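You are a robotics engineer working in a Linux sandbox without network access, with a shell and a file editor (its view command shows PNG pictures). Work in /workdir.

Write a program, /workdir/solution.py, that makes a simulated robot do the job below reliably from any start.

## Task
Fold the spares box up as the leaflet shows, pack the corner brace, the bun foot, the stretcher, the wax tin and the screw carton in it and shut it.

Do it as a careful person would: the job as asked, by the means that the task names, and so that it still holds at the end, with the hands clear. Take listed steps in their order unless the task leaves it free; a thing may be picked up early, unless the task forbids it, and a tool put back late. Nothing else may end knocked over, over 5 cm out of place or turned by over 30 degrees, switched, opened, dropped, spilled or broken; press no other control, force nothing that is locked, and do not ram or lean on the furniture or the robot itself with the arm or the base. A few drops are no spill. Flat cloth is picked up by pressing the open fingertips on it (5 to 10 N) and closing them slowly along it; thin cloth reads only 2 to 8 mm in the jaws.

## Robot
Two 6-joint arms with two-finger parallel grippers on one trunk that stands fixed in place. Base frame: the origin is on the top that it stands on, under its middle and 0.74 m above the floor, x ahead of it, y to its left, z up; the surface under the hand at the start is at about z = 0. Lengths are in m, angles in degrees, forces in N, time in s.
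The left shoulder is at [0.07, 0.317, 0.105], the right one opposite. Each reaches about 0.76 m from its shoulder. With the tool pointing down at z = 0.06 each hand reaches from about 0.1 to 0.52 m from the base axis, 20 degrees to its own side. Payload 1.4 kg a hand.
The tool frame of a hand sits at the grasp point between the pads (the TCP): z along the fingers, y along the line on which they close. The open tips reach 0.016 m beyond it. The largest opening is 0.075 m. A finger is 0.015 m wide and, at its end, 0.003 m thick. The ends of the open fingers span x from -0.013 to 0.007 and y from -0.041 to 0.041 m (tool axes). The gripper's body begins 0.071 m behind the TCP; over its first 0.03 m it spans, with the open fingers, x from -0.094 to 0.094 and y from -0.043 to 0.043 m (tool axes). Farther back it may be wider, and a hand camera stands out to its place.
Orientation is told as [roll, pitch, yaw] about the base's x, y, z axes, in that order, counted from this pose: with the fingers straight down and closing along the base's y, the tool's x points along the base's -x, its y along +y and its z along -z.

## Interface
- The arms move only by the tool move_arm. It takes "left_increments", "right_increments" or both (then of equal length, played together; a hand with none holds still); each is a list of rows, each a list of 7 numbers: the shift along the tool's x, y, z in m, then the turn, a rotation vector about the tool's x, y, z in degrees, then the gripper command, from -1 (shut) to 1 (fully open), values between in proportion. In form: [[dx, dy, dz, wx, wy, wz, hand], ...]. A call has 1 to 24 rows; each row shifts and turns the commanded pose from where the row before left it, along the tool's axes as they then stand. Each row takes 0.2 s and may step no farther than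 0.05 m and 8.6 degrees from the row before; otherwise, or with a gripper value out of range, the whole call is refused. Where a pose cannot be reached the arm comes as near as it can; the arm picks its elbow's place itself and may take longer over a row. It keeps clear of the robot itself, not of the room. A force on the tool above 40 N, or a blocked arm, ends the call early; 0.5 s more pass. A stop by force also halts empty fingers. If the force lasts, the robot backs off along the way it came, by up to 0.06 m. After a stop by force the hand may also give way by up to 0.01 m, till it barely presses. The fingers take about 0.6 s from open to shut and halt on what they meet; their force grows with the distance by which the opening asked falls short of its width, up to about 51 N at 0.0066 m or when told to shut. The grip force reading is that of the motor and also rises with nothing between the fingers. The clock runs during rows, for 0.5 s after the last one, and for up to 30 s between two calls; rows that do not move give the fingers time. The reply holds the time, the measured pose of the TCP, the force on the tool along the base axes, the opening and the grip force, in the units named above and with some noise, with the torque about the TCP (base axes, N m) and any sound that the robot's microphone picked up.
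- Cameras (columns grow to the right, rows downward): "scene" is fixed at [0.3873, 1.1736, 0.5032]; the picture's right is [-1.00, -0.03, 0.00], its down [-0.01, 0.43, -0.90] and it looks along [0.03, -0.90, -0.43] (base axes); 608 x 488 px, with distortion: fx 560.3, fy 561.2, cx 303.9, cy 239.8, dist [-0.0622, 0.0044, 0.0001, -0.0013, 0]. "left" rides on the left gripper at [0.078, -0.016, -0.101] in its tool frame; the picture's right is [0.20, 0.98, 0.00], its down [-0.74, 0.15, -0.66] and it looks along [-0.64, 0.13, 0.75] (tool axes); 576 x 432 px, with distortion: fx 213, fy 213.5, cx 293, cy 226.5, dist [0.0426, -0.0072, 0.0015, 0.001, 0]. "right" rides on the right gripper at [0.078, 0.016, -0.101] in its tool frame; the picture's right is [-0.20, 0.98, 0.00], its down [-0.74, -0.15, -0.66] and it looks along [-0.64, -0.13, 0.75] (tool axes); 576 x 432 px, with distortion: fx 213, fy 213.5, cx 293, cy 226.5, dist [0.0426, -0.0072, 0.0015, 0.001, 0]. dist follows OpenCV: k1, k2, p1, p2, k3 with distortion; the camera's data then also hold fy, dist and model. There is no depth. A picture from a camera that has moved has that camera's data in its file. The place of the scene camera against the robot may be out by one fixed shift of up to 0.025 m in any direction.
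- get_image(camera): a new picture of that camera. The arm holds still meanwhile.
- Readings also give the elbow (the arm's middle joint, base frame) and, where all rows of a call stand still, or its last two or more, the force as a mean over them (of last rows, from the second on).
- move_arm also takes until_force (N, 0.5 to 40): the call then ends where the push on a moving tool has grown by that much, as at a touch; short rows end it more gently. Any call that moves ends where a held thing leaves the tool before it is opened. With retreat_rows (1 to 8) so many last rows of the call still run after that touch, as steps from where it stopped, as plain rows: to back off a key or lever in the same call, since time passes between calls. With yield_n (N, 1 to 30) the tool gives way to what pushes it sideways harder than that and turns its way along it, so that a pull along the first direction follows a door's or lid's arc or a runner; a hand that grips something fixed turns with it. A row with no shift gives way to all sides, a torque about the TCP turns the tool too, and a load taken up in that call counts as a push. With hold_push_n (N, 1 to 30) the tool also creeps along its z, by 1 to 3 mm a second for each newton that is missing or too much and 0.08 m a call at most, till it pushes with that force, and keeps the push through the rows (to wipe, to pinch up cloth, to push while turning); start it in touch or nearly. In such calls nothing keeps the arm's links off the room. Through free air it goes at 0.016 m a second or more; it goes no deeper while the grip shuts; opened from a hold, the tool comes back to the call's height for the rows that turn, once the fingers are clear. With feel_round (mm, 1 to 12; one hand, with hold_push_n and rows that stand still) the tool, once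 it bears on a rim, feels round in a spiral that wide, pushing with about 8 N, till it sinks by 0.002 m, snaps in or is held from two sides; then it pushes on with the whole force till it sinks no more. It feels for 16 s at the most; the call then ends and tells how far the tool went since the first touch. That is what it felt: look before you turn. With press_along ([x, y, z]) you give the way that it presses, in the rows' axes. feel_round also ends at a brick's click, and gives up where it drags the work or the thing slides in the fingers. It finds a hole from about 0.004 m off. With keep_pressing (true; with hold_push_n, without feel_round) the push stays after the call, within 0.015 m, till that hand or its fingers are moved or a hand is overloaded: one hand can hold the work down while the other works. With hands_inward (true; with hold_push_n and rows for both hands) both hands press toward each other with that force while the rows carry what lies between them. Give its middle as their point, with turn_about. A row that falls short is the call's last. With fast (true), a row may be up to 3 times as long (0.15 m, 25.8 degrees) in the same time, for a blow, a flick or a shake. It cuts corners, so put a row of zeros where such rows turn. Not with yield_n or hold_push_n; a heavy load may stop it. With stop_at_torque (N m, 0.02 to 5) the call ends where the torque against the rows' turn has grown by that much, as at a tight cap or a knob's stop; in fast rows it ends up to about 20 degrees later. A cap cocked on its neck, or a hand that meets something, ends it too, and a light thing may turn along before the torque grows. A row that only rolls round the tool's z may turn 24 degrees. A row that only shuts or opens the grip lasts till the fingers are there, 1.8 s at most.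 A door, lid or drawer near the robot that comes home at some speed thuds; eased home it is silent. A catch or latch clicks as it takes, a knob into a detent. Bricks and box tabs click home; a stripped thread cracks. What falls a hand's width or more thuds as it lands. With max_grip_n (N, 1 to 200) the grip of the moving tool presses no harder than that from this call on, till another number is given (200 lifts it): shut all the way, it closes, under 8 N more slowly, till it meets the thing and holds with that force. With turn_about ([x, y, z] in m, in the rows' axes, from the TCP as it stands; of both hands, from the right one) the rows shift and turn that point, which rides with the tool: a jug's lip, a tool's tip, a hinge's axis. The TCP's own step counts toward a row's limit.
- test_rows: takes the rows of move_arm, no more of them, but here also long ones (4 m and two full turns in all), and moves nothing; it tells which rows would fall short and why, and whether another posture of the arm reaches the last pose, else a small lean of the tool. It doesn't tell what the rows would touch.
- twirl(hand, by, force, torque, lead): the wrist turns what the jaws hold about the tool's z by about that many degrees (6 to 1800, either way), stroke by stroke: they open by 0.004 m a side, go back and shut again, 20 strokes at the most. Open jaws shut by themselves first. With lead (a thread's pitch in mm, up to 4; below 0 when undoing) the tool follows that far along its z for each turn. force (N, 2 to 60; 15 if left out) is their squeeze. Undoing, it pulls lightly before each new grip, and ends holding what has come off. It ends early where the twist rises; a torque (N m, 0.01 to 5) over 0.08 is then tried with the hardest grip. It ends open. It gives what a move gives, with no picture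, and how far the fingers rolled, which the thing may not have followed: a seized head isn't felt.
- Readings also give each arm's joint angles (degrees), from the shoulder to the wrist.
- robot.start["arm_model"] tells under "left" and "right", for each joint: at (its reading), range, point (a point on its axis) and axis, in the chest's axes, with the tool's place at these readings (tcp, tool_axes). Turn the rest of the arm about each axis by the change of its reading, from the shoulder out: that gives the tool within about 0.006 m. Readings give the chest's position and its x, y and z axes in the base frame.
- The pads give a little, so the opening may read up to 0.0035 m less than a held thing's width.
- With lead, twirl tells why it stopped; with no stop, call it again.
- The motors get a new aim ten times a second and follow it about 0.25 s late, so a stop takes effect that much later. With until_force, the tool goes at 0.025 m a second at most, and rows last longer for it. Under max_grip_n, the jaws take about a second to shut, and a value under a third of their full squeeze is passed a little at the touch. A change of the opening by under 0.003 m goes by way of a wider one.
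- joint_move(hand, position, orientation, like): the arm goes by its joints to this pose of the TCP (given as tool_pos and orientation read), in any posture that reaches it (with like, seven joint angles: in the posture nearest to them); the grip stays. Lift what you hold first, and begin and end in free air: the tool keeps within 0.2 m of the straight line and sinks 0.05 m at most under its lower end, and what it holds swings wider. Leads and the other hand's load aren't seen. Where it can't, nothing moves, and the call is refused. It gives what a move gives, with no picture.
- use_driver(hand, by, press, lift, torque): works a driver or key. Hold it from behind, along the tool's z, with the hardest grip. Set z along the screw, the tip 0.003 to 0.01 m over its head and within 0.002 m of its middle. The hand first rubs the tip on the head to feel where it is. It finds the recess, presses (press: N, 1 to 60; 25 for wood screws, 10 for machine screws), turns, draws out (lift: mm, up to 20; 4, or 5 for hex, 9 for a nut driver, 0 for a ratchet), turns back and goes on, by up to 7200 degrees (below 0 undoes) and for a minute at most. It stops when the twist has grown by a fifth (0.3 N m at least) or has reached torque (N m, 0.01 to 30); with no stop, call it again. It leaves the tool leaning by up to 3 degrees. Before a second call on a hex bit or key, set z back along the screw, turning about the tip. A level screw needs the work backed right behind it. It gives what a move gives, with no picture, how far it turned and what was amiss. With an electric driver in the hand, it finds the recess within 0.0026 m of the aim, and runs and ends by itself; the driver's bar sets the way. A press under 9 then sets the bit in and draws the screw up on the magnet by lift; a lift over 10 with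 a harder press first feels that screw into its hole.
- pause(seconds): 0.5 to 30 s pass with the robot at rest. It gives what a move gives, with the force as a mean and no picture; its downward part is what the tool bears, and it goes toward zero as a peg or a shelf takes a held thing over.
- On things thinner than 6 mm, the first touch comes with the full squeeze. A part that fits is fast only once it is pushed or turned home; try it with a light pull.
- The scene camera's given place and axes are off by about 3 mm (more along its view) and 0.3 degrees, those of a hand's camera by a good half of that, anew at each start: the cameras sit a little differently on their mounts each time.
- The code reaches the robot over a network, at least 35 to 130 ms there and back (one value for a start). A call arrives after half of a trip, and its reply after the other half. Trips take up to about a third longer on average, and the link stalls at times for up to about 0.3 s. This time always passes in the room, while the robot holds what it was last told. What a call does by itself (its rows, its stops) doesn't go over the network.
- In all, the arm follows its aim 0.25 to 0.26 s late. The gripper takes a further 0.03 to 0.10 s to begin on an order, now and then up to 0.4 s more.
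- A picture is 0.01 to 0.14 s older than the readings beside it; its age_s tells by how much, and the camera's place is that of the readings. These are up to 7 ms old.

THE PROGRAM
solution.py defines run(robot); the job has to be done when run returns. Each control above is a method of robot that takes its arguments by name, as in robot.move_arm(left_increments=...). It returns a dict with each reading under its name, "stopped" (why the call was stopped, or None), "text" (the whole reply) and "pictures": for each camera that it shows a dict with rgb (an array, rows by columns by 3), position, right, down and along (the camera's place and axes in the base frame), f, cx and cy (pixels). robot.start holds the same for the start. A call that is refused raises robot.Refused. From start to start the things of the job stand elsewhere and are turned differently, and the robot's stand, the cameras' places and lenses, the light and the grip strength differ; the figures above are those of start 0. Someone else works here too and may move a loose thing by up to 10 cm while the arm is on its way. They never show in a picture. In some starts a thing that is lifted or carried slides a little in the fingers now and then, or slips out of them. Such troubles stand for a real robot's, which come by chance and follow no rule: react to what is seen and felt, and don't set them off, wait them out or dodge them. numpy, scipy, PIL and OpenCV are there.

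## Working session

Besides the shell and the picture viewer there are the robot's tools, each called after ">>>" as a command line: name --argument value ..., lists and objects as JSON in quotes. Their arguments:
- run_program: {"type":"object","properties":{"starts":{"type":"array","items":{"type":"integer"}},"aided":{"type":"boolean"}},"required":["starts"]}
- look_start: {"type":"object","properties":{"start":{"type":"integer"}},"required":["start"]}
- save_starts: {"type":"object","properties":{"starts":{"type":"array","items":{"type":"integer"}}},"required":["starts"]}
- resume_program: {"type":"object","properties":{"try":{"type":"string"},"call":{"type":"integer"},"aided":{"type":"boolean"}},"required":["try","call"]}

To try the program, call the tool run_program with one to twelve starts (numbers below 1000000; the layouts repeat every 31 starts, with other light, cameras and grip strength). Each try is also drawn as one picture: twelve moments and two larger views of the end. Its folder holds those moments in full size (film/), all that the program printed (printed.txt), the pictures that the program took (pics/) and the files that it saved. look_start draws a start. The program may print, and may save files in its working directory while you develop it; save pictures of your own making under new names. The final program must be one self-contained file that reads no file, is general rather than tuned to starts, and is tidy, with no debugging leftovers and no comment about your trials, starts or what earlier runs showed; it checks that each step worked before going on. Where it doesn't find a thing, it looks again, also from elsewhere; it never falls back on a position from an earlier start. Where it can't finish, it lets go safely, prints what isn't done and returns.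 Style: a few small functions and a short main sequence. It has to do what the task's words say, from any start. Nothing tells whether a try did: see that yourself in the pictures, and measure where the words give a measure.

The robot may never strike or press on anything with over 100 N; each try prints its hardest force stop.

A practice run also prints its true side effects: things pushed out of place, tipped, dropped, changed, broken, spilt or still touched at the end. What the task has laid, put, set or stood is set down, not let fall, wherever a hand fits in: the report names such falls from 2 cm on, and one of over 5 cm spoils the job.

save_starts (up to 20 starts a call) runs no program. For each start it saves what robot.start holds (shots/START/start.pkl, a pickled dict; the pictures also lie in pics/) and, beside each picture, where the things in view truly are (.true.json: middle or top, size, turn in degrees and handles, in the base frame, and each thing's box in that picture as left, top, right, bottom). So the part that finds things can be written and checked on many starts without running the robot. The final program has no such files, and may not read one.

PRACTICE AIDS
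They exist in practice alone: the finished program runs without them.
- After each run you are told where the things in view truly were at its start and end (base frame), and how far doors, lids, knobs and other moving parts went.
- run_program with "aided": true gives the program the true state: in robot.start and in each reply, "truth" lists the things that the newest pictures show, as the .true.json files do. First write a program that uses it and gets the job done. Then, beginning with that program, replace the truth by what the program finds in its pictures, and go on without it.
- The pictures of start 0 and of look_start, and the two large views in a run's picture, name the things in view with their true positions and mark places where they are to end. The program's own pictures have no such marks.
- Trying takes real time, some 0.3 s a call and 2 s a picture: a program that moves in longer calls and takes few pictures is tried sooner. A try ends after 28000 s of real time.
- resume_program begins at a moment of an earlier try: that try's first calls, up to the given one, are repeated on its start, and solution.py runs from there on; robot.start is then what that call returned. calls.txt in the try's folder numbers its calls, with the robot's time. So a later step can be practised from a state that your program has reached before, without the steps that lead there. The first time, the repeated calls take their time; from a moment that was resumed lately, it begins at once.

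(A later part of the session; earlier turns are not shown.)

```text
truly, at the start (base frame, m): spares box middle [0.276, 0.364, 0.002], turned 102.0 degrees; corner brace middle [0.552, 0.332, 0.016], turned -142.0 degrees; spares box inside top [0.274, 0.364, 0.003], turned 102.0 degrees; bun foot middle [0.515, 0.511, 0.014], turned -27.0 degrees; stretcher middle [0.741, 0.518, 0.011], turned -17.0 degrees; wax tin middle [0.396, -0.152, 0.011], turned 177.0 degrees; screw carton middle [0.275, -0.23, 0.013], turned 127.0 degrees; spares box right back ear middle [0.143, 0.466, 0.002], turned to 0.0 degrees (shut 90.0, open 0.0); spares box right side middle [0.25, 0.489, 0.002], turned to 0.0 degrees (shut 90.0, open 0.0); spares box right lid wing middle [0.039, 0.434, 0.002], turned to 0.0 degrees (shut 90.0, open 0.0); tape measure middle [0.198, -0.071, 0.019], turned -49.0 degrees; spares box right front ear middle [0.357, 0.511, 0.002], turned to -0.0 degrees (shut 90.0, open 0.0); spares box back wall middle [0.169, 0.342, 0.002], turned to -0.0 degrees (shut 90.0, open 0.0); spares box lid middle [0.066, 0.32, 0.002], turned to 0.0 degrees (shut 90.0, open 0.0); spares box front wall middle [0.384, 0.387, 0.002], turned to -0.0 degrees (shut 90.0, open 0.0); spares box wall top middle [0.412, 0.393, 0.002], turned to -0.0 degrees (shut 90.0, open 0.0)
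truly, at the end (base frame, m): spares box middle [0.379, 0.308, 0.002], turned 143.0 degrees; spares box right lid wing middle [0.301, 0.363, 0.029], turned to 94.1 degrees (shut 90.0, open 0.0); spares box right side middle [0.297, 0.369, 0.027], turned to 89.5 degrees (shut 90.0, open 0.0); spares box right back ear middle [0.272, 0.287, 0.027], turned to 90.7 degrees (shut 90.0, open 0.0); spares box lid middle [0.376, 0.304, 0.049], turned to 92.1 degrees (shut 90.0, open 0.0); spares box back wall middle [0.328, 0.241, 0.027], turned to 90.5 degrees (shut 90.0, open 0.0); spares box wall top middle [0.427, 0.373, 0.053], turned to 84.0 degrees (shut 90.0, open 0.0); spares box inner wall middle [0.425, 0.37, 0.028], turned to 95.2 degrees (shut 90.0, open 0.0); spares box front wall middle [0.429, 0.375, 0.027], turned to 89.5 degrees (shut 90.0, open 0.0); spares box left lid wing middle [0.456, 0.247, 0.029], turned to 87.9 degrees (shut 90.0, open 0.0); spares box left side middle [0.46, 0.247, 0.027], turned to 89.5 degrees (shut 90.0, open 0.0); tape measure middle [0.198, -0.071, 0.019], turned -49.0 degrees; leaflet middle [0.606, 0.161, 0.133], turned -137.0 degrees
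truly, parts that move: spares box right back ear turns from 90 (shut) to 0 (open) degrees: 0 at the start, -18.9 to 167.5 on the way, 90.7 at the end; spares box right side turns from 90 (shut) to 0 (open) degrees: 0 at the start, 0 to 143.1 on the way, 89.5 at the end; spares box right lid wing turns from 90 (shut) to 0 (open) degrees: 0 at the start, 0 to 164 on the way, 94.1 at the end; spares box right front ear turns from 90 (shut) to 0 (open) degrees: -0 at the start, -18.9 to 137.2 on the way, 89.6 at the end; spares box back wall turns from 90 (shut) to 0 (open) degrees: -0 at the start, -2.5 to 90.5 on the way, 90.5 at the end; spares box lid turns from 90 (shut) to 0 (open) degrees: 0 at the start, -0.5 to 92.1 on the way, 92.1 at the end; spares box front wall turns from 90 (shut) to 0 (open) degrees: -0 at the start, -0.5 to 93.6 on the way, 89.5 at the end; spares box wall top turns from 90 (shut) to 0 (open) degrees: -0 at the start, -2 to 89.8 on the way, 84 at the end
|0@0 |1@62 LS=81/73.4 |2@94 Trying again: the corner brace has moved.
pick CB:l s0 l0 w36 !120 ['heard: thud']
DROP CB@121 [455. -33. 222.] Trying again: x.
|3@135 RS=84 |4@165 LFE=75/77.9 |5@181 RFE=77/None |6@192 LBE=90 |7@208 RBE=92 |8@219 IW=48 |9@247 !272 ['heard: click, click']
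FW=88 |10@277 [wood31 0.22] [wood31 0.10] [wood31 0.10] [wood31 0.10] [wood31 0.10] [wood31 0.10] <corner brace 291 err[-2. -1.] 179 s0.99 t180> [wood31 0.99] <corner brace 295 err[1. 1.] 180 s0.83 t180> [wood31 0.83] pick CB:r s0 l0 w36 <corner brace 314 err[-1.  0.] -180 s0.91 t180> pick CB:l s0 l0 w36 <corner brace 330 err[ 1. -0.] 180 s0.80 t180> <corner brace 332 err[-1. -2.] -179 s0.88 t180> |11@332 pick BF:l s0 l0 w51 |12@350 <stretcher 352 err[-1.  8.] 0 s0.70 t0> nudge@355 True [wood21 0.77] [wood21 0.77] <stretcher 359 err[1. 7.] 1 s0.76 t0> [wood21 0.76] NUDGED [ -2. -18.   0.] 21 [wood21 0.81] pick STR:l s0 l22 w20 DROP STR@370 [-26. 256.  99.] Trying again: x.
[wood21 0.81] [wood21 0.81] [wood21 0.80] pick STR:l s0 l-22 w18 pick STR:l s0 l0 w19 <corner brace 414 err[-0. -2.] -180 s0.87 t180> |13@418 pick WT:r s0 l0 w50 pick WT:l s0 l0 w50 |14@459 pick SC:r s0 l0 w40 pick SC:l s0 l0 w40 |15@498 |16@507 LW=63 |17@539 RW=94 |18@569 FLA=98 |19@599 |20@608 BW=89 LID=89/92.1 DONE 632 1524.0 cpu111

start 23: the program ran to its end; ended at 1523 s after 648 calls; force stops 1, the hardest at 40 N; side effects: none; picture: runs/102_start23/film.png
truly, at the start (base frame, m): spares box middle [0.352, 0.296, 0.002], turned 102.0 degrees; corner brace middle [0.404, 0.62, 0.016], turned -112.0 degrees; spares box inside top [0.351, 0.296, 0.003], turned 102.0 degrees; bun foot middle [0.684, 0.34, 0.014], turned -65.0 degrees; stretcher middle [0.69, 0.533, 0.011], turned 146.0 degrees; wax tin middle [0.138, -0.152, 0.011], turned -59.0 degrees; screw carton middle [0.316, -0.126, 0.013], turned -87.0 degrees; spares box right back ear middle [0.219, 0.398, 0.002], turned to 0.0 degrees (shut 90.0, open 0.0); tape measure middle [0.198, -0.071, 0.019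], turned -49.0 degrees; spares box right side middle [0.326, 0.421, 0.002], turned to 0.0 degrees (shut 90.0, open 0.0); spares box right lid wing middle [0.116, 0.366, 0.002], turned to 0.0 degrees (shut 90.0, open 0.0); spares box right front ear middle [0.434, 0.443, 0.002], turned to -0.0 degrees (shut 90.0, open 0.0); spares box back wall middle [0.245, 0.274, 0.002], turned to -0.0 degrees (shut 90.0, open 0.0); spares box lid middle [0.143, 0.252, 0.002], turned to 0.0 degrees (shut 90.0, open 0.0); leaflet middle [0.553, 0.065, 0.133], turned -131.0 degrees; spares box front wall middle [0.46, 0.319, 0.002], turned to -0.0 degrees (shut 90.0, open 0.0)
truly, at the end (base frame, m): spares box right lid wing middle [0.3, 0.362, 0.029], turned to 92.2 degrees (shut 90.0, open 0.0); spares box right side middle [0.297, 0.367, 0.027], turned to 89.5 degrees (shut 90.0, open 0.0); spares box right back ear middle [0.275, 0.285, 0.027], turned to 90.0 degrees (shut 90.0, open 0.0); spares box lid middle [0.378, 0.306, 0.049], turned to 92.3 degrees (shut 90.0, open 0.0); spares box back wall middle [0.333, 0.24, 0.027], turned to 90.5 degrees (shut 90.0, open 0.0); spares box wall top middle [0.427, 0.376, 0.053], turned to 82.8 degrees (shut 90.0, open 0.0); spares box inner wall middle [0.425, 0.373, 0.028], turned to 96.3 degrees (shut 90.0, open 0.0); spares box front wall middle [0.429, 0.379, 0.027], turned to 89.5 degrees (shut 90.0, open 0.0); spares box left lid wing middle [0.46, 0.252, 0.029], turned to 87.9 degrees (shut 90.0, open 0.0); spares box left side middle [0.464, 0.251, 0.027], turned to 89.5 degrees (shut 90.0, open 0.0); tape measure middle [0.198, -0.071, 0.019], turned -49.0 degrees; leaflet middle [0.553, 0.065, 0.133], turned -131.0 degrees
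truly, parts that move: spares box right back ear turns from 90 (shut) to 0 (open) degrees: 0 at the start, -9.9 to 167.7 on the way, 90 at the end; spares box right side turns from 90 (shut) to 0 (open) degrees: 0 at the start, 0 to 139.4 on the way, 89.5 at the end; spares box right lid wing turns from 90 (shut) to 0 (open) degrees: 0 at the start, 0 to 161.4 on the way, 92.2 at the end; spares box right front ear turns from 90 (shut) to 0 (open) degrees: -0 at the start, -9.9 to 136.5 on the way, 89.6 at the end; spares box back wall turns from 90 (shut) to 0 (open) degrees: -0 at the start, -2.7 to 90.5 on the way, 90.5 at the end; spares box lid turns from 90 (shut) to 0 (open) degrees: 0 at the start, -0.5 to 92.3 on the way, 92.3 at the end; spares box front wall turns from 90 (shut) to 0 (open) degrees: -0 at the start, -0.3 to 93.7 on the way, 89.5 at the end; spares box wall top turns from 90 (shut) to 0 (open) degrees: -0 at the start, -2 to 88.2 on the way, 82.8 at the end
|0@0 |1@64 LS=75 Trying again: the left side stands at only 75 degrees.
LS=84 |2@111 |3@120 RS=81 |4@157 LFE=79 |5@173 RFE=79/None |6@184 LBE=91 |7@200 RBE=92 |8@211 IW=48 |9@239 Trying again: the inner wall didn't roll in.
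FW=4 IW=52/None !285 ['heard: click, click']
FW=90 |10@290 pick CB:l s0 l12 w36 !302 ['heard: thud']
DROP CB@303 [ 23. 138. 142.] Trying again: x.
[wood31 1.01] [wood31 1.01] [wood31 1.01] pick CB:l s0 l12 w37 |11@329 pick BF:l s0 l0 w50 |12@347 nudge@352 True [wood21 0.83] [wood21 0.83] [wood21 0.83] NUDGED [ -6. -13.   0.] 20 [wood21 0.81] pick STR:l s0 l12 w18 |13@382 pick WT:r s0 l12 w51 !395 ['heard: thud']
DROP WT@396 [ 215. -214.  245.] Trying again: x.
[metal21 0.27] [yellow21 1.01] [yellow21 1.00] pick WT:l s0 l0 w50 |14@434 pick SC:r s0 l0 w40 DROP SC@446 [ 181. -273.   71.] Trying again: x.
[carton26 1.00] [carton26 1.00] [carton26 1.00] pick SC:r s0 l0 w40 pick SC:l s0 l0 w40 |15@505 |16@514 LW=64 |17@539 RW=92 |18@569 FLA=92/88.0 Trying again: the flap stands at only 92 degrees.
FLA=101 |19@615 |20@624 BW=91 LID=88/92.3 DONE 648 1523.0 cpu118

start 22: the program ran to its end; ended at 1078 s after 468 calls; force stops 1, the hardest at 40 N; side effects: spares wax was dropped, not set down; spares brace was dropped, not set down; corner brace was let fall 9 cm into its place; wax tin was let fall 10 cm into its place; picture: runs/102_start22/film.png
truly, at the start (base frame, m): spares box middle [0.351, 0.346, 0.002], turned 121.0 degrees; corner brace middle [0.398, 0.599, 0.016], turned 156.0 degrees; spares box inside top [0.35, 0.345, 0.003], turned 121.0 degrees; bun foot middle [0.609, 0.471, 0.014], turned -88.0 degrees; stretcher middle [0.645, 0.667, 0.011], turned -4.0 degrees; wax tin middle [0.333, -0.102, 0.011], turned -61.0 degrees; screw carton middle [0.106, -0.125, 0.013], turned 75.0 degrees; spares box right side middle [0.285, 0.454, 0.002], turned to 0.0 degrees (shut 90.0, open 0.0); spares box right front ear middle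 [0.379, 0.511, 0.002], turned to -0.0 degrees (shut 90.0, open 0.0); spares box right back ear middle [0.192, 0.397, 0.002], turned to 0.0 degrees (shut 90.0, open 0.0); tape measure middle [0.198, -0.071, 0.019], turned -49.0 degrees; spares box right lid wing middle [0.105, 0.332, 0.002], turned to 0.0 degrees (shut 90.0, open 0.0); spares box front wall middle [0.445, 0.403, 0.002], turned to -0.0 degrees (shut 90.0, open 0.0); spares box back wall middle [0.257, 0.288, 0.002], turned to -0.0 degrees (shut 90.0, open 0.0); spares box wall top middle [0.469, 0.418, 0.002], turned to -0.0 degrees (shut 90.0, open 0.0); spares box inner wall middle [0.494, 0.433, 0.002], turned to -0.0 degrees (shut 90.0, open 0.0)
truly, at the end (base frame, m): spares box middle [0.368, 0.287, 0.002], turned 133.0 degrees; corner brace middle [0.416, 0.311, 0.019], turned 140.0 degrees; spares box inside top [0.366, 0.285, 0.003], turned 133.0 degrees; bun foot middle [0.385, 0.229, 0.017], turned -137.0 degrees; stretcher middle [0.319, 0.244, 0.014], turned -49.0 degrees; wax tin middle [0.451, 0.263, 0.014], turned 156.0 degrees; screw carton middle [0.106, -0.125, 0.013], turned 75.0 degrees; spares box left side middle [0.437, 0.212, 0.027], turned to 89.2 degrees (shut 90.0, open 0.0); spares box wall top middle [0.427, 0.342, 0.053], turned to 87.1 degrees (shut 90.0, open 0.0); spares box inner wall middle [0.424, 0.339, 0.028], turned to 92.1 degrees (shut 90.0, open 0.0); spares box front wall middle [0.429, 0.344, 0.027], turned to 89.4 degrees (shut 90.0, open 0.0); leaflet middle [0.548, 0.13, 0.133], turned -125.0 degrees; spares box left back ear middle [0.359, 0.178, 0.027], turned to 90.2 degrees (shut 90.0, open 0.0); spares box back wall middle [0.288, 0.211, 0.002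], turned to 0.2 degrees (shut 90.0, open 0.0); spares box right side middle [0.298, 0.361, 0.027], turned to 89.2 degrees (shut 90.0, open 0.0); spares box right back ear middle [0.259, 0.286, 0.027], turned to 92.4 degrees (shut 90.0, open 0.0)
truly, parts that move: spares box right side turns from 90 (shut) to 0 (open) degrees: 0 at the start, 0 to 138.3 on the way, 89.2 at the end; spares box right front ear turns from 90 (shut) to 0 (open) degrees: -0 at the start, -7.6 to 136.4 on the way, 89.6 at the end; spares box right back ear turns from 90 (shut) to 0 (open) degrees: 0 at the start, -7.5 to 168 on the way, 92.4 at the end; spares box right lid wing turns from 90 (shut) to 0 (open) degrees: 0 at the start, 0 to 0.3 on the way, 0.2 at the end; spares box front wall turns from 90 (shut) to 0 (open) degrees: -0 at the start, -0.6 to 91.5 on the way, 89.4 at the end; spares box back wall turns from 90 (shut) to 0 (open) degrees: -0 at the start, -4.8 to 1.8 on the way, 0.2 at the end; spares box wall top turns from 90 (shut) to 0 (open) degrees: -0 at the start, -1.5 to 88.8 on the way, 87.1 at the end; spares box inner wall turns from 90 (shut) to 0 (open) degrees: -0 at the start, -0.2 to 125.4 on the way, 92.1 at the end
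|0@0 |1@63 LS=83 |2@100 |3@109 RS=81 |4@139 LFE=80 |5@155 RFE=79 |6@166 LBE=93 |7@192 RBE=91 |8@218 IW=48 |9@251 !278 ['heard: click, click']
FW=88 |10@283 pick CB:l s0 l0 w36 DROP CB@295 [32. 38. 85.] Trying again: x.
[wood31 0.68] [wood31 0.73] |11@305 pick BF:l s0 l0 w51 !315 ['heard: thud']
DROP BF@316 [ 92. 108. 102.] Trying again: x.
[wood28 0.93] [wood28 0.91] [wood28 0.89] pick BF:l s0 l-12 w50 [wood31 0.69] |12@343 nudge@348 True [wood21 0.78] [wood21 0.78] [wood21 0.79] NUDGED [  0. -21.   0.] 25 [wood21 0.75] pick STR:l s0 l12 w18 [wood31 0.70] |13@378 pick WT:r s0 l0 w50 pick WT:l s0 l0 w50 DROP WT@412 [17. -4. 91.] Trying again: x.
[metal21 0.90] [metal21 0.90] [metal21 0.88] nudge@422 False Trying again: no hand can bring the wax tin to the box.
[metal21 0.89] nudge@430 False Trying again: no hand can bring the wax tin to the box.
[metal21 0.88] nudge@438 False Trying again: no hand can bring the wax tin to the box.
[metal21 0.88] nudge@444 False Trying again: no hand can bring the wax tin to the box.
[metal21 0.88] nudge@452 False Trying again: no hand can bring the wax tin to the box.
[metal21 0.88] nudge@460 False Trying again: no hand can bring the wax tin to the box.
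[metal21 0.87] nudge@468 False FAILED pack the wax tin no hand can bring the wax tin to the box

start 26: the program ran to its end; ended at 1247 s after 578 calls; force stops 0; side effects: spares foot was dropped, not set down; bun foot was let fall 8 cm into its place; picture: runs/102_start26/film.png
truly, at the start (base frame, m): spares box middle [0.364, 0.357, 0.002], turned 103.0 degrees; corner brace middle [0.454, 0.599, 0.016], turned 90.0 degrees; spares box inside top [0.362, 0.356, 0.003], turned 103.0 degrees; bun foot middle [0.61, 0.49, 0.014], turned -96.0 degrees; wax tin middle [0.261, -0.162, 0.011], turned 124.0 degrees; screw carton middle [0.39, -0.174, 0.013], turned 179.0 degrees; spares box right back ear middle [0.229, 0.455, 0.002], turned to 0.0 degrees (shut 90.0, open 0.0); spares box right side middle [0.335, 0.48, 0.002], turned to 0.0 degrees (shut 90.0, open 0.0); spares box right lid wing middle [0.126, 0.421, 0.002], turned to 0.0 degrees (shut 90.0, open 0.0); tape measure middle [0.198, -0.071, 0.019], turned -49.0 degrees; spares box back wall middle [0.257, 0.332, 0.002], turned to -0.0 degrees (shut 90.0, open 0.0); spares box lid middle [0.155, 0.308, 0.002], turned to 0.0 degrees (shut 90.0, open 0.0); spares box lid flap middle [0.058, 0.285, 0.002], turned to 0.0 degrees (shut 90.0, open 0.0); spares box front wall middle [0.471, 0.382, 0.002], turned to -0.0 degrees (shut 90.0, open 0.0); spares box wall top middle [0.499, 0.388, 0.002], turned to -0.0 degrees (shut 90.0, open 0.0); spares box inner wall middle [0.527, 0.395, 0.002], turned to -0.0 degrees (shut 90.0, open 0.0)
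truly, at the end (base frame, m): spares box middle [0.376, 0.289, 0.002], turned 136.0 degrees; corner brace middle [0.414, 0.292, 0.021], turned 142.0 degrees; bun foot middle [0.463, 0.277, 0.026], turned -140.0 degrees; stretcher middle [0.715, 0.59, 0.011], turned 17.0 degrees; wax tin middle [0.261, -0.162, 0.011], turned 124.0 degrees; screw carton middle [0.39, -0.174, 0.013], turned 179.0 degrees; spares box lid flap middle [0.157, 0.064, 0.002], turned to 0.2 degrees (shut 90.0, open 0.0); tape measure middle [0.198, -0.071, 0.019], turned -49.0 degrees; spares box lid middle [0.226, 0.136, 0.002], turned to -0.0 degrees (shut 90.0, open 0.0); spares box left lid wing middle [0.308, 0.052, 0.002], turned to 0.2 degrees (shut 90.0, open 0.0); spares box right lid wing middle [0.14, 0.215, 0.002], turned to 0.1 degrees (shut 90.0, open 0.0); spares box back wall middle [0.299, 0.211, 0.002], turned to 0.0 degrees (shut 90.0, open 0.0); spares box left back ear middle [0.372, 0.18, 0.027], turned to 89.6 degrees (shut 90.0, open 0.0); spares box right back ear middle [0.267, 0.283, 0.027], turned to 90.3 degrees (shut 90.0, open 0.0); spares box right side middle [0.303, 0.361, 0.027], turned to 89.1 degrees (shut 90.0, open 0.0); spares box right front ear middle [0.38, 0.398, 0.028], turned to 89.6 degrees (shut 90.0, open 0.0)
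truly, parts that move: spares box right back ear turns from 90 (shut) to 0 (open) degrees: 0 at the start, -9.2 to 165.4 on the way, 90.3 at the end; spares box right side turns from 90 (shut) to 0 (open) degrees: 0 at the start, 0 to 139.1 on the way, 89.1 at the end; spares box right lid wing turns from 90 (shut) to 0 (open) degrees: 0 at the start, 0 to 0.1 on the way, 0.1 at the end; spares box back wall turns from 90 (shut) to 0 (open) degrees: -0 at the start, -3.9 to 6.7 on the way, 0 at the end; spares box lid turns from 90 (shut) to 0 (open) degrees: 0 at the start, -0.1 to 3 on the way, -0 at the end; spares box lid flap turns from 90 (shut) to 0 (open) degrees: 0 at the start, 0 to 0.2 on the way, 0.2 at the end; spares box front wall turns from 90 (shut) to 0 (open) degrees: -0 at the start, -0.5 to 91 on the way, 89.5 at the end; spares box wall top turns from 90 (shut) to 0 (open) degrees: -0 at the start, -2.3 to 85.9 on the way, 84.3 at the end
[wood28 0.44] [wood28 0.10] [wood28 0.10] <bun foot 398 err[ 24. -63.] 0 s0.49 t121> [wood28 0.49] [wood28 0.10] [wood28 0.10] [wood28 0.30] [wood28 0.10] [wood28 0.10] Trying again: the bun foot is nowhere to be seen.
<bun foot 418 err[-14.   1.] 0 s0.49 t121> [wood28 0.49] <bun foot 418 err[-14.   1.] 0 s0.48 t121> [wood28 0.48] <bun foot 420 err[11. 16.] 0 s0.43 t121> [wood28 0.43] [wood28 0.10] [wood28 0.10] <bun foot 426 err[ 24. -63.] 0 s0.49 t121> [wood28 0.49] [wood28 0.10] [wood28 0.10] [wood28 0.29] [wood28 0.10] [wood28 0.10] Trying again: the bun foot is nowhere to be seen.
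<bun foot 446 err[-2. -3.] 0 s0.44 t121> [wood28 0.44] <bun foot 446 err[-3. -2.] 0 s0.46 t121> [wood28 0.46] <bun foot 448 err[10. 17.] 0 s0.44 t121> [wood28 0.44] [wood28 0.10] [wood28 0.10] <bun foot 454 err[ 23. -63.] 0 s0.46 t121> [wood28 0.46] [wood28 0.10] [wood28 0.10] [wood28 0.28] [wood28 0.10] [wood28 0.10] Trying again: the bun foot is nowhere to be seen.
<bun foot 474 err[-5. -2.] 0 s0.44 t121> [wood28 0.44] <bun foot 474 err[-5. -2.] 0 s0.43 t121> [wood28 0.43] <bun foot 476 err[12. 17.] 0 s0.44 t121> [wood28 0.44] [wood28 0.10] [wood28 0.10] <bun foot 482 err[ 23. -63.] 0 s0.46 t121> [wood28 0.46] [wood28 0.10] [wood28 0.10] <bun foot 490 err[ 35. -59.] 0 s0.33 t121> [wood28 0.33] [wood28 0.10] [wood28 0.10] Trying again: the bun foot is nowhere to be seen.
<bun foot 502 err[-15.   1.] 0 s0.50 t121> [wood28 0.50] <bun foot 502 err[-15.   1.] 0 s0.49 t121> [wood28 0.49] <bun foot 504 err[11. 16.] 0 s0.44 t121> [wood28 0.44] [wood28 0.10] [wood28 0.10] <bun foot 510 err[ 23. -63.] 0 s0.49 t121> [wood28 0.49] [wood28 0.10] [wood28 0.10] [wood28 0.28] [wood28 0.10] [wood28 0.10] Trying again: the bun foot is nowhere to be seen.
<bun foot 530 err[-1. -3.] 0 s0.47 t121> [wood28 0.47] <bun foot 530 err[-1. -3.] 0 s0.45 t121> [wood28 0.45] <bun foot 532 err[11. 16.] 0 s0.41 t121> [wood28 0.41] [wood28 0.10] [wood28 0.10] <bun foot 538 err[ 23. -63.] 0 s0.47 t121> [wood28 0.47] [wood28 0.10] [wood28 0.10] [wood28 0.29] [wood28 0.10] [wood28 0.10] Trying again: the bun foot is nowhere to be seen.
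<bun foot 558 err[-3. -2.] 0 s0.48 t121> [wood28 0.48] <bun foot 558 err[-3. -2.] 0 s0.48 t121> [wood28 0.48] <bun foot 560 err[11. 17.] 0 s0.42 t121> [wood28 0.42] [wood28 0.10] [wood28 0.10] <bun foot 566 err[ 24. -64.] 0 s0.48 t121> [wood28 0.48] [wood28 0.10] [wood28 0.10] [wood28 0.30] [wood28 0.10] [wood28 0.10] FAILED pack the bun foot the bun foot is nowhere to be seen

start 3: the program ran to its end; ended at 948 s after 438 calls; force stops 0; side effects: spares front is still touched; spares brace is still touched; spares foot was dropped, not set down; bun foot was let fall 10 cm into its place; picture: runs/102_start3/film.png
truly, at the start (base frame, m): spares box middle [0.276, 0.282, 0.002], turned 122.0 degrees; corner brace middle [0.411, 0.575, 0.016], turned -25.0 degrees; spares box inside top [0.275, 0.281, 0.003], turned 122.0 degrees; bun foot middle [0.537, 0.429, 0.014], turned 37.0 degrees; stretcher middle [0.492, 0.211, 0.011], turned 46.0 degrees; wax tin middle [0.322, -0.276, 0.011], turned -48.0 degrees; screw carton middle [0.237, -0.234, 0.013], turned 145.0 degrees; spares box right side middle [0.208, 0.389, 0.002], turned to 0.0 degrees (shut 90.0, open 0.0); spares box right front ear middle [0.301, 0.448, 0.002], turned to -0.0 degrees (shut 90.0, open 0.0); tape measure middle [0.128, -0.141, 0.019], turned -49.0 degrees; spares box right back ear middle [0.116, 0.331, 0.002], turned to 0.0 degrees (shut 90.0, open 0.0); leaflet middle [0.494, -0.006, 0.133], turned -136.0 degrees; spares box front wall middle [0.369, 0.34, 0.002], turned to -0.0 degrees (shut 90.0, open 0.0); spares box right lid wing middle [0.03, 0.265, 0.002], turned to 0.0 degrees (shut 90.0, open 0.0); spares box wall top middle [0.393, 0.356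, 0.002], turned to -0.0 degrees (shut 90.0, open 0.0); spares box inner wall middle [0.417, 0.371, 0.002], turned to -0.0 degrees (shut 90.0, open 0.0)
truly, at the end (base frame, m): spares box middle [0.334, 0.198, 0.002], turned 141.0 degrees; corner brace middle [0.357, 0.253, 0.019], turned -37.0 degrees; spares box inside top [0.333, 0.196, 0.003], turned 141.0 degrees; bun foot middle [0.398, 0.195, 0.017], turned -165.0 degrees; stretcher middle [0.498, 0.206, 0.011], turned 53.0 degrees; wax tin middle [0.322, -0.276, 0.011], turned -48.0 degrees; screw carton middle [0.237, -0.234, 0.013], turned 145.0 degrees; spares box inner wall middle [0.383, 0.258, 0.029], turned to 99.9 degrees (shut 90.0, open 0.0); spares box front wall middle [0.387, 0.263, 0.027], turned to 89.7 degrees (shut 90.0, open 0.0); spares box wall top middle [0.385, 0.26, 0.053], turned to 80.6 degrees (shut 90.0, open 0.0); spares box right front ear middle [0.329, 0.306, 0.028], turned to 89.6 degrees (shut 90.0, open 0.0); spares box right side middle [0.255, 0.262, 0.027], turned to 89.1 degrees (shut 90.0, open 0.0); spares box left side middle [0.413, 0.133, 0.027], turned to 88.9 degrees (shut 90.0, open 0.0); spares box right back ear middle [0.226, 0.182, 0.027], turned to 90.7 degrees (shut 90.0, open 0.0); spares box left back ear middle [0.34, 0.088, 0.028], turned to 89.2 degrees (shut 90.0, open 0.0); spares box back wall middle [0.265, 0.113, 0.002], turned to 0.0 degrees (shut 90.0, open 0.0)
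truly, parts that move: spares box right side turns from 90 (shut) to 0 (open) degrees: 0 at the start, 0 to 141.7 on the way, 89.1 at the end; spares box right front ear turns from 90 (shut) to 0 (open) degrees: -0 at the start, -14.6 to 136.4 on the way, 89.6 at the end; spares box right back ear turns from 90 (shut) to 0 (open) degrees: 0 at the start, 0 to 165.9 on the way, 90.7 at the end; spares box front wall turns from 90 (shut) to 0 (open) degrees: -0 at the start, -0.2 to 92.6 on the way, 89.7 at the end; spares box right lid wing turns from 90 (shut) to 0 (open) degrees: 0 at the start, 0 to 0.2 on the way, 0.2 at the end; spares box wall top turns from 90 (shut) to 0 (open) degrees: -0 at the start, -2.2 to 89.7 on the way, 80.6 at the end; spares box inner wall turns from 90 (shut) to 0 (open) degrees: -0 at the start, -0.1 to 123 on the way, 99.9 at the end; spares box back wall turns from 90 (shut) to 0 (open) degrees: -0 at the start, -3.3 to 1.3 on the way, 0 at the end
|0@0 |1@62 LS=83 |2@94 |3@103 RS=78 |4@134 LFE=79 |5@150 RFE=78 |6@161 LBE=90 |7@178 RBE=92 |8@194 IW=51 |9@237 !262 ['heard: click, click']
FW=88 |10@267 pick CB:l s0 l0 w36 DROP CB@278 [-34. 173.  79.] Trying again: x.
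<corner brace 286 err[ 2. -1.] 133 s0.46 t0> [wood31 0.46] <corner brace 286 err[1. 1.] -1 s0.45 t0> [wood31 0.45] [wood31 0.78] [wood31 0.99] pick CB:l s0 l0 w36 |11@307 pick BF:l s0 l0 w50 DROP BF@320 [ 88.  36. 133.] Trying again: x.
<bun foot 326 err[-2. -7.] 0 s0.51 t114> [wood28 0.51] <bun foot 326 err[-2. -7.] 0 s0.50 t114> [wood28 0.50] [wood28 0.25] [wood28 0.10] [wood28 0.19] [wood28 0.57] <bun foot 336 err[-2. -8.] 0 s0.53 t114> [wood28 0.53] Trying again: the bun foot has moved.
<bun foot 347 err[-4. -5.] 0 s0.45 t114> [wood28 0.45] <bun foot 347 err[-5. -5.] 0 s0.45 t114> [wood28 0.45] [wood28 0.25] [wood28 0.10] [wood28 0.21] [wood28 0.59] <bun foot 357 err[ 3. -9.] 0 s0.53 t114> [wood28 0.53] Trying again: the bun foot isn't gripped right.
<bun foot 371 err[4. 4.] 0 s0.31 t180> [wood28 0.31] <bun foot 371 err[ 12. -62.] 0 s0.35 t180> [wood28 0.35] [wood28 0.10] [wood28 0.10] [wood28 0.21] <bun foot 379 err[  6. -59.] 0 s0.58 t180> [wood28 0.58] <bun foot 381 err[  1. -62.] 0 s0.57 t180> [wood28 0.57] Trying again: the bun foot has moved.
<bun foot 393 err[  1. -63.] 0 s0.59 t180> [wood28 0.59] Trying again: the bun foot has moved.
<bun foot 405 err[  1. -62.] 0 s0.57 t180> [wood28 0.57] Trying again: the bun foot isn't gripped right.
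<bun foot 419 err[ 25. -62.] 0 s0.55 t180> [wood28 0.55] Trying again: the bun foot has moved.
<bun foot 431 err[ 25. -62.] 0 s0.58 t180> [wood28 0.58] FAILED pack the bun foot the bun foot isn't gripped right

start 5: the program ran to its end; ended at 896 s after 387 calls; force stops 0; side effects: spares brace was dropped, not set down; corner brace was let fall 8 cm into its place; picture: runs/102_start5/film.png
truly, at the start (base frame, m): spares box middle [0.321, 0.313, 0.002], turned 120.0 degrees; corner brace middle [0.631, 0.477, 0.016], turned 44.0 degrees; spares box inside top [0.319, 0.312, 0.003], turned 120.0 degrees; bun foot middle [0.488, 0.634, 0.014], turned -130.0 degrees; stretcher middle [0.572, 0.569, 0.011], turned 3.0 degrees; wax tin middle [0.384, -0.161, 0.011], turned 164.0 degrees; screw carton middle [0.275, 0.039, 0.013], turned 22.0 degrees; spares box right side middle [0.258, 0.423, 0.002], turned to 0.0 degrees (shut 90.0, open 0.0); spares box right back ear middle [0.163, 0.369, 0.002], turned to 0.0 degrees (shut 90.0, open 0.0); spares box right front ear middle [0.353, 0.478, 0.002], turned to -0.0 degrees (shut 90.0, open 0.0); tape measure middle [0.198, -0.071, 0.019], turned -49.0 degrees; spares box right lid wing middle [0.074, 0.306, 0.002], turned to 0.0 degrees (shut 90.0, open 0.0); spares box back wall middle [0.226, 0.259, 0.002], turned to -0.0 degrees (shut 90.0, open 0.0); spares box front wall middle [0.416, 0.368, 0.002], turned to -0.0 degrees (shut 90.0, open 0.0); spares box wall top middle [0.441, 0.382, 0.002], turned to -0.0 degrees (shut 90.0, open 0.0); spares box lid middle [0.135, 0.207, 0.002], turned to 0.0 degrees (shut 90.0, open 0.0)
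truly, at the end (base frame, m): spares box middle [0.45, 0.351, 0.002], turned 134.0 degrees; corner brace middle [0.536, 0.415, 0.016], turned -43.0 degrees; spares box inside top [0.449, 0.35, 0.003], turned 134.0 degrees; bun foot middle [0.488, 0.634, 0.014], turned -130.0 degrees; stretcher middle [0.572, 0.569, 0.011], turned 3.0 degrees; wax tin middle [0.384, -0.161, 0.011], turned 164.0 degrees; screw carton middle [0.322, -0.071, 0.013], turned -44.0 degrees; spares box wall top middle [0.508, 0.407, 0.053], turned to 75.9 degrees (shut 90.0, open 0.0); spares box left front ear middle [0.558, 0.355, 0.027], turned to 89.6 degrees (shut 90.0, open 0.0); spares box front wall middle [0.511, 0.409, 0.027], turned to 89.6 degrees (shut 90.0, open 0.0); spares box inner wall middle [0.505, 0.404, 0.029], turned to 103.1 degrees (shut 90.0, open 0.0); spares box left side middle [0.52, 0.277, 0.027], turned to 89.1 degrees (shut 90.0, open 0.0); spares box right side middle [0.379, 0.424, 0.027], turned to 89.1 degrees (shut 90.0, open 0.0); spares box left back ear middle [0.442, 0.242, 0.028], turned to 89.7 degrees (shut 90.0, open 0.0); spares box right back ear middle [0.341, 0.348, 0.028], turned to 90.6 degrees (shut 90.0, open 0.0); spares box back wall middle [0.371, 0.275, 0.002], turned to -0.1 degrees (shut 90.0, open 0.0)
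truly, parts that move: spares box right side turns from 90 (shut) to 0 (open) degrees: 0 at the start, 0 to 140.6 on the way, 89.1 at the end; spares box right back ear turns from 90 (shut) to 0 (open) degrees: 0 at the start, -12.4 to 167.7 on the way, 90.6 at the end; spares box right front ear turns from 90 (shut) to 0 (open) degrees: -0 at the start, -12.4 to 136.3 on the way, 89.6 at the end; spares box right lid wing turns from 90 (shut) to 0 (open) degrees: 0 at the start, -0.3 to 0.2 on the way, 0.2 at the end; spares box back wall turns from 90 (shut) to 0 (open) degrees: -0 at the start, -3.1 to 2.3 on the way, -0.1 at the end; spares box front wall turns from 90 (shut) to 0 (open) degrees: -0 at the start, -0.7 to 92.6 on the way, 89.6 at the end; spares box wall top turns from 90 (shut) to 0 (open) degrees: -0 at the start, -2.4 to 89.2 on the way, 75.9 at the end; spares box lid turns from 90 (shut) to 0 (open) degrees: 0 at the start, -0.4 to 2.4 on the way, 0.1 at the end
|0@0 |1@64 LS=82 |2@96 pick SC:l s0 l0 w40 |3@126 RS=82 |4@157 LFE=79 |5@173 RFE=78/None |6@184 LBE=91 |7@200 RBE=92 |8@211 IW=50 |9@244 !269 ['heard: click, click']
FW=89 |10@274 pick CB:l s0 l0 w36 !285 ['heard: thud']
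DROP CB@286 [ 54. 103. 117.] Trying again: x.
[wood31 0.73] Trying again: the corner brace isn't gripped right.
<box 304 err[ -1. -44.] -0.3 s0.29> <corner brace 306 err[-20.  21.] 135 s0.39 t0> [wood31 0.39] <corner brace 306 err[13. 21.] 2 s0.57 t0> [wood31 0.57] <corner brace 308 err[ 6. 10.] 0 s0.73 t0> [wood31 0.73] Trying again: the corner brace isn't gripped right.
<corner brace 322 err[15. 17.] -1 s0.65 t0> [wood31 0.65] Trying again: the corner brace isn't gripped right.
<corner brace 336 err[20. 21.] -136 s0.49 t0> [wood31 0.49] <corner brace 336 err[21. 20.] -138 s0.50 t0> [wood31 0.50] [wood31 1.00] <corner brace 340 err[16. 15.] -3 s0.68 t0> [wood31 0.68] Trying again: the corner brace has moved.
<corner brace 352 err[-16.  16.] 135 s0.53 t0> [wood31 0.53] <corner brace 352 err[-15.  16.] 132 s0.51 t0> [wood31 0.51] <corner brace 354 err[-16.  18.] 131 s0.47 t0> [wood31 0.47] <corner brace 354 err[15. 17.] -3 s0.55 t0> [wood31 0.55] <corner brace 356 err[-12.  13.] 133 s0.54 t0> [wood31 0.54] <corner brace 356 err[-12.  14.] 133 s0.54 t0> [wood31 0.54] Trying again: the corner brace can't be made out.
<corner brace 364 err[-16.  17.] 132 s0.50 t0> [wood31 0.50] Trying again: the corner brace has moved.
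<corner brace 377 err[11. 13.] -3 s0.84 t0> [wood31 0.84] <corner brace 377 err[11. 13.] -2 s0.84 t0> [wood31 0.84] <corner brace 379 err[25. 22.] -137 s0.48 t0> [wood31 0.48] <corner brace 379 err[24. 23.] -4 s0.47 t0> [wood31 0.47] [wood31 0.99] <corner brace 383 err[17. 15.] -3 s0.67 t0> [wood31 0.67] FAILED pack the corner brace the corner brace has moved

start 7: the program ran to its end; ended at 1407 s after 595 calls; force stops 0; side effects: spares front is still touched; spares brace is still touched; spares stretcher was dropped, not set down; stretcher was let fall 5 cm into its place; picture: runs/102_start7/film.png
truly, at the start (base frame, m): spares box middle [0.272, 0.232, 0.002], turned 137.0 degrees; corner brace middle [0.436, 0.483, 0.016], turned -46.0 degrees; spares box inside top [0.27, 0.231, 0.003], turned 137.0 degrees; bun foot middle [0.519, 0.321, 0.014], turned -175.0 degrees; stretcher middle [0.592, 0.538, 0.011], turned -115.0 degrees; wax tin middle [0.362, -0.236, 0.011], turned 0.0 degrees; screw carton middle [0.283, -0.177, 0.013], turned -105.0 degrees; spares box right front ear middle [0.253, 0.399, 0.002], turned to -0.0 degrees (shut 90.0, open 0.0); tape measure middle [0.128, -0.141, 0.019], turned -49.0 degrees; spares box left lid wing middle [0.209, -0.007, 0.002], turned to 0.0 degrees (shut 90.0, open 0.0); spares box right side middle [0.178, 0.319, 0.002], turned to 0.0 degrees (shut 90.0, open 0.0); leaflet middle [0.513, 0.01, 0.133], turned -135.0 degrees; spares box inner wall middle [0.385, 0.354, 0.002], turned to -0.0 degrees (shut 90.0, open 0.0); spares box wall top middle [0.366, 0.334, 0.002], turned to -0.0 degrees (shut 90.0, open 0.0); spares box left back ear middle [0.29, 0.066, 0.002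], turned to 0.0 degrees (shut 90.0, open 0.0); spares box front wall middle [0.346, 0.312, 0.002], turned to -0.0 degrees (shut 90.0, open 0.0)
truly, at the end (base frame, m): spares box middle [0.379, 0.231, 0.002], turned 136.0 degrees; corner brace middle [0.442, 0.252, 0.019], turned -44.0 degrees; spares box inside top [0.378, 0.23, 0.004], turned 136.0 degrees; bun foot middle [0.426, 0.174, 0.018], turned -171.0 degrees; stretcher middle [0.337, 0.187, 0.015], turned 136.0 degrees; wax tin middle [0.353, 0.231, 0.014], turned 41.0 degrees; screw carton middle [0.356, 0.291, 0.024], turned 46.0 degrees; spares box inner wall middle [0.433, 0.288, 0.029], turned to 102.8 degrees (shut 90.0, open 0.0); spares box front wall middle [0.437, 0.292, 0.027], turned to 89.6 degrees (shut 90.0, open 0.0); spares box wall top middle [0.435, 0.29, 0.053], turned to 77.6 degrees (shut 90.0, open 0.0); spares box right front ear middle [0.382, 0.34, 0.028], turned to 89.6 degrees (shut 90.0, open 0.0); spares box left side middle [0.453, 0.161, 0.028], turned to 88.9 degrees (shut 90.0, open 0.0); spares box right side middle [0.305, 0.302, 0.028], turned to 88.8 degrees (shut 90.0, open 0.0); spares box left back ear middle [0.376, 0.122, 0.029], turned to 88.9 degrees (shut 90.0, open 0.0); spares box right back ear middle [0.27, 0.224, 0.029], turned to 90.7 degrees (shut 90.0, open 0.0); spares box back wall middle [0.303, 0.152, 0.003], turned to -0.9 degrees (shut 90.0, open 0.0)
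truly, parts that move: spares box right front ear turns from 90 (shut) to 0 (open) degrees: -0 at the start, -13.9 to 136.9 on the way, 89.6 at the end; spares box left lid wing turns from 90 (shut) to 0 (open) degrees: 0 at the start, 0 to 0.2 on the way, 0.2 at the end; spares box right side turns from 90 (shut) to 0 (open) degrees: 0 at the start, 0 to 141.3 on the way, 88.8 at the end; spares box inner wall turns from 90 (shut) to 0 (open) degrees: -0 at the start, -0 to 123 on the way, 102.8 at the end; spares box wall top turns from 90 (shut) to 0 (open) degrees: -0 at the start, -1 to 88.2 on the way, 77.6 at the end; spares box left back ear turns from 90 (shut) to 0 (open) degrees: 0 at the start, -13 to 161 on the way, 88.9 at the end; spares box front wall turns from 90 (shut) to 0 (open) degrees: -0 at the start, -0.7 to 91.6 on the way, 89.6 at the end; spares box back wall turns from 90 (shut) to 0 (open) degrees: -0 at the start, -2.2 to 5.5 on the way, -0.9 at the end
|0@0 |1@64 LS=75 Trying again: the left side stands at only 75 degrees.
LS=84 |2@111 pick CB:l s0 l0 w36 DROP CB@124 [-15. 337.  70.] Trying again: x.
pick BF:l s0 l0 w51 |3@160 RS=79 |4@192 LFE=79 |5@208 RFE=77 |6@219 LBE=89 |7@235 RBE=91 |8@251 IW=48 |9@278 !303 ['heard: click, click']
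FW=87 |10@308 [wood31 0.96] pick CB:l s0 l0 w36 |11@328 pick BF:l s0 l0 w51 |12@347 pick STR:l s0 l0 w19 DROP STR@359 [  2. -43.  89.] Trying again: x.
[wood21 0.64] pick STR:l s0 l0 w18 |13@388 pick WT:r s0 l-12 w50 |14@413 pick SC:r s0 l0 w40 pick SC:l s0 l0 w40 !442 ['heard: thud']
DROP SC@443 [ -7.   8. 118.] Trying again: x.
[paper40 0.95] [paper40 0.96] [paper40 1.00] pick SC:l s24 l-12 w69 Trying again: it slipped from the fingers.
[paper40 1.01] [paper40 1.00] [paper40 0.90] pick SC:l s0 l22 w68 <screw carton 484 err[-1. -2.] 0 s0.44 t90> <screw carton 484 err[-1. -1.] 1 s0.44 t90> pick SC:l s0 l0 w62 Trying again: the corner brace isn't gripped right.
Trying again: the corner brace isn't gripped right.
Trying again: the corner brace isn't gripped right.
Trying again: the corner brace isn't gripped right.
Trying again: the corner brace isn't gripped right.
FAILED pack the screw carton the corner brace isn't gripped right

start 16: the program ran to its end; ended at 1551 s after 648 calls; force stops 3, the hardest at 40 N; side effects: none; picture: runs/102_start16/film.png
truly, at the start (base frame, m): spares box middle [0.327, 0.323, 0.002], turned 136.0 degrees; corner brace middle [0.432, 0.62, 0.016], turned 57.0 degrees; spares box inside top [0.326, 0.322, 0.003], turned 136.0 degrees; bun foot middle [0.573, 0.447, 0.014], turned -69.0 degrees; stretcher middle [0.664, 0.566, 0.011], turned 175.0 degrees; wax tin middle [0.131, -0.165, 0.011], turned 68.0 degrees; screw carton middle [0.336, -0.186, 0.013], turned 56.0 degrees; spares box right side middle [0.236, 0.412, 0.002], turned to 0.0 degrees (shut 90.0, open 0.0); spares box right front ear middle [0.313, 0.49, 0.002], turned to -0.0 degrees (shut 90.0, open 0.0); spares box right back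 ear middle [0.16, 0.333, 0.002], turned to 0.0 degrees (shut 90.0, open 0.0); tape measure middle [0.198, -0.071, 0.019], turned -49.0 degrees; spares box front wall middle [0.404, 0.401, 0.002], turned to -0.0 degrees (shut 90.0, open 0.0); spares box wall top middle [0.424, 0.422, 0.002], turned to -0.0 degrees (shut 90.0, open 0.0); spares box right lid wing middle [0.091, 0.249, 0.002], turned to 0.0 degrees (shut 90.0, open 0.0); spares box inner wall middle [0.444, 0.442, 0.002], turned to -0.0 degrees (shut 90.0, open 0.0); spares box back wall middle [0.25, 0.244, 0.002], turned to -0.0 degrees (shut 90.0, open 0.0)
truly, at the end (base frame, m): spares box middle [0.375, 0.312, 0.002], turned 145.0 degrees; spares box right lid wing middle [0.296, 0.365, 0.029], turned to 95.2 degrees (shut 90.0, open 0.0); spares box right side middle [0.291, 0.37, 0.027], turned to 89.5 degrees (shut 90.0, open 0.0); spares box right back ear middle [0.268, 0.288, 0.027], turned to 90.3 degrees (shut 90.0, open 0.0); spares box lid middle [0.372, 0.308, 0.049], turned to 92.0 degrees (shut 90.0, open 0.0); spares box back wall middle [0.326, 0.243, 0.027], turned to 90.4 degrees (shut 90.0, open 0.0); spares box wall top middle [0.421, 0.378, 0.053], turned to 83.0 degrees (shut 90.0, open 0.0); spares box inner wall middle [0.419, 0.375, 0.028], turned to 96.2 degrees (shut 90.0, open 0.0); spares box front wall middle [0.423, 0.381, 0.027], turned to 89.5 degrees (shut 90.0, open 0.0); spares box left lid wing middle [0.453, 0.254, 0.029], turned to 87.9 degrees (shut 90.0, open 0.0); spares box left side middle [0.458, 0.253, 0.027], turned to 89.5 degrees (shut 90.0, open 0.0); tape measure middle [0.198, -0.071, 0.019], turned -49.0 degrees; leaflet middle [0.553, 0.126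, 0.133], turned -147.0 degrees
truly, parts that move: spares box right side turns from 90 (shut) to 0 (open) degrees: 0 at the start, 0 to 140.9 on the way, 89.5 at the end; spares box right front ear turns from 90 (shut) to 0 (open) degrees: -0 at the start, -13 to 136.5 on the way, 89.6 at the end; spares box right back ear turns from 90 (shut) to 0 (open) degrees: 0 at the start, -13 to 167.7 on the way, 90.3 at the end; spares box front wall turns from 90 (shut) to 0 (open) degrees: -0 at the start, -0.5 to 91.1 on the way, 89.5 at the end; spares box wall top turns from 90 (shut) to 0 (open) degrees: -0 at the start, -1.5 to 88.2 on the way, 83 at the end; spares box right lid wing turns from 90 (shut) to 0 (open) degrees: 0 at the start, 0 to 166.6 on the way, 95.2 at the end; spares box inner wall turns from 90 (shut) to 0 (open) degrees: -0 at the start, -0.1 to 122.5 on the way, 96.2 at the end; spares box back wall turns from 90 (shut) to 0 (open) degrees: -0 at the start, -2.9 to 90.5 on the way, 90.4 at the end
|0@0 |1@63 LS=84 |2@101 |3@110 RS=81 |4@144 LFE=79 |5@160 RFE=79/None |6@171 LBE=91 |7@197 RBE=92 |8@226 IW=52 |9@269 !294 ['heard: click, click']
FW=88 |10@299 pick CB:l s0 l0 w35 !309 ['heard: thud']
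DROP CB@310 [ 14. 142. 113.] Trying again: x.
[wood31 0.98] pick CB:l s0 l0 w35 |11@333 pick BF:l s0 l0 w51 |12@351 nudge@356 True [wood21 0.22] [wood21 0.80] [wood21 0.75] NUDGED [78. 51.  0.] 1 <stretcher 362 err[-2. -7.] -1 s0.83 t0> [wood21 0.83] pick STR:l s36 l-22 w20 DROP STR@373 [-12. 328. 177.] Trying again: x.
[wood21 0.82] pick STR:l s0 l0 w19 |13@401 pick WT:r s0 l0 w51 !414 ['heard: thud']
DROP WT@415 [  42. -244.   92.] Trying again: x.
[yellow21 0.97] pick WT:l s0 l-12 w51 |14@448 pick SC:r s0 l0 w39 DROP SC@461 [ 159. -243.   84.] Trying again: x.
[carton26 1.01] pick SC:r s0 l12 w42 pick SC:l s0 l0 w39 |15@515 |16@525 LW=66 |17@555 RW=94 |18@585 FLA=95 |19@616 |20@625 BW=94/90.4 LID=88/92.0 DONE 648 1550.4 cpu139
```

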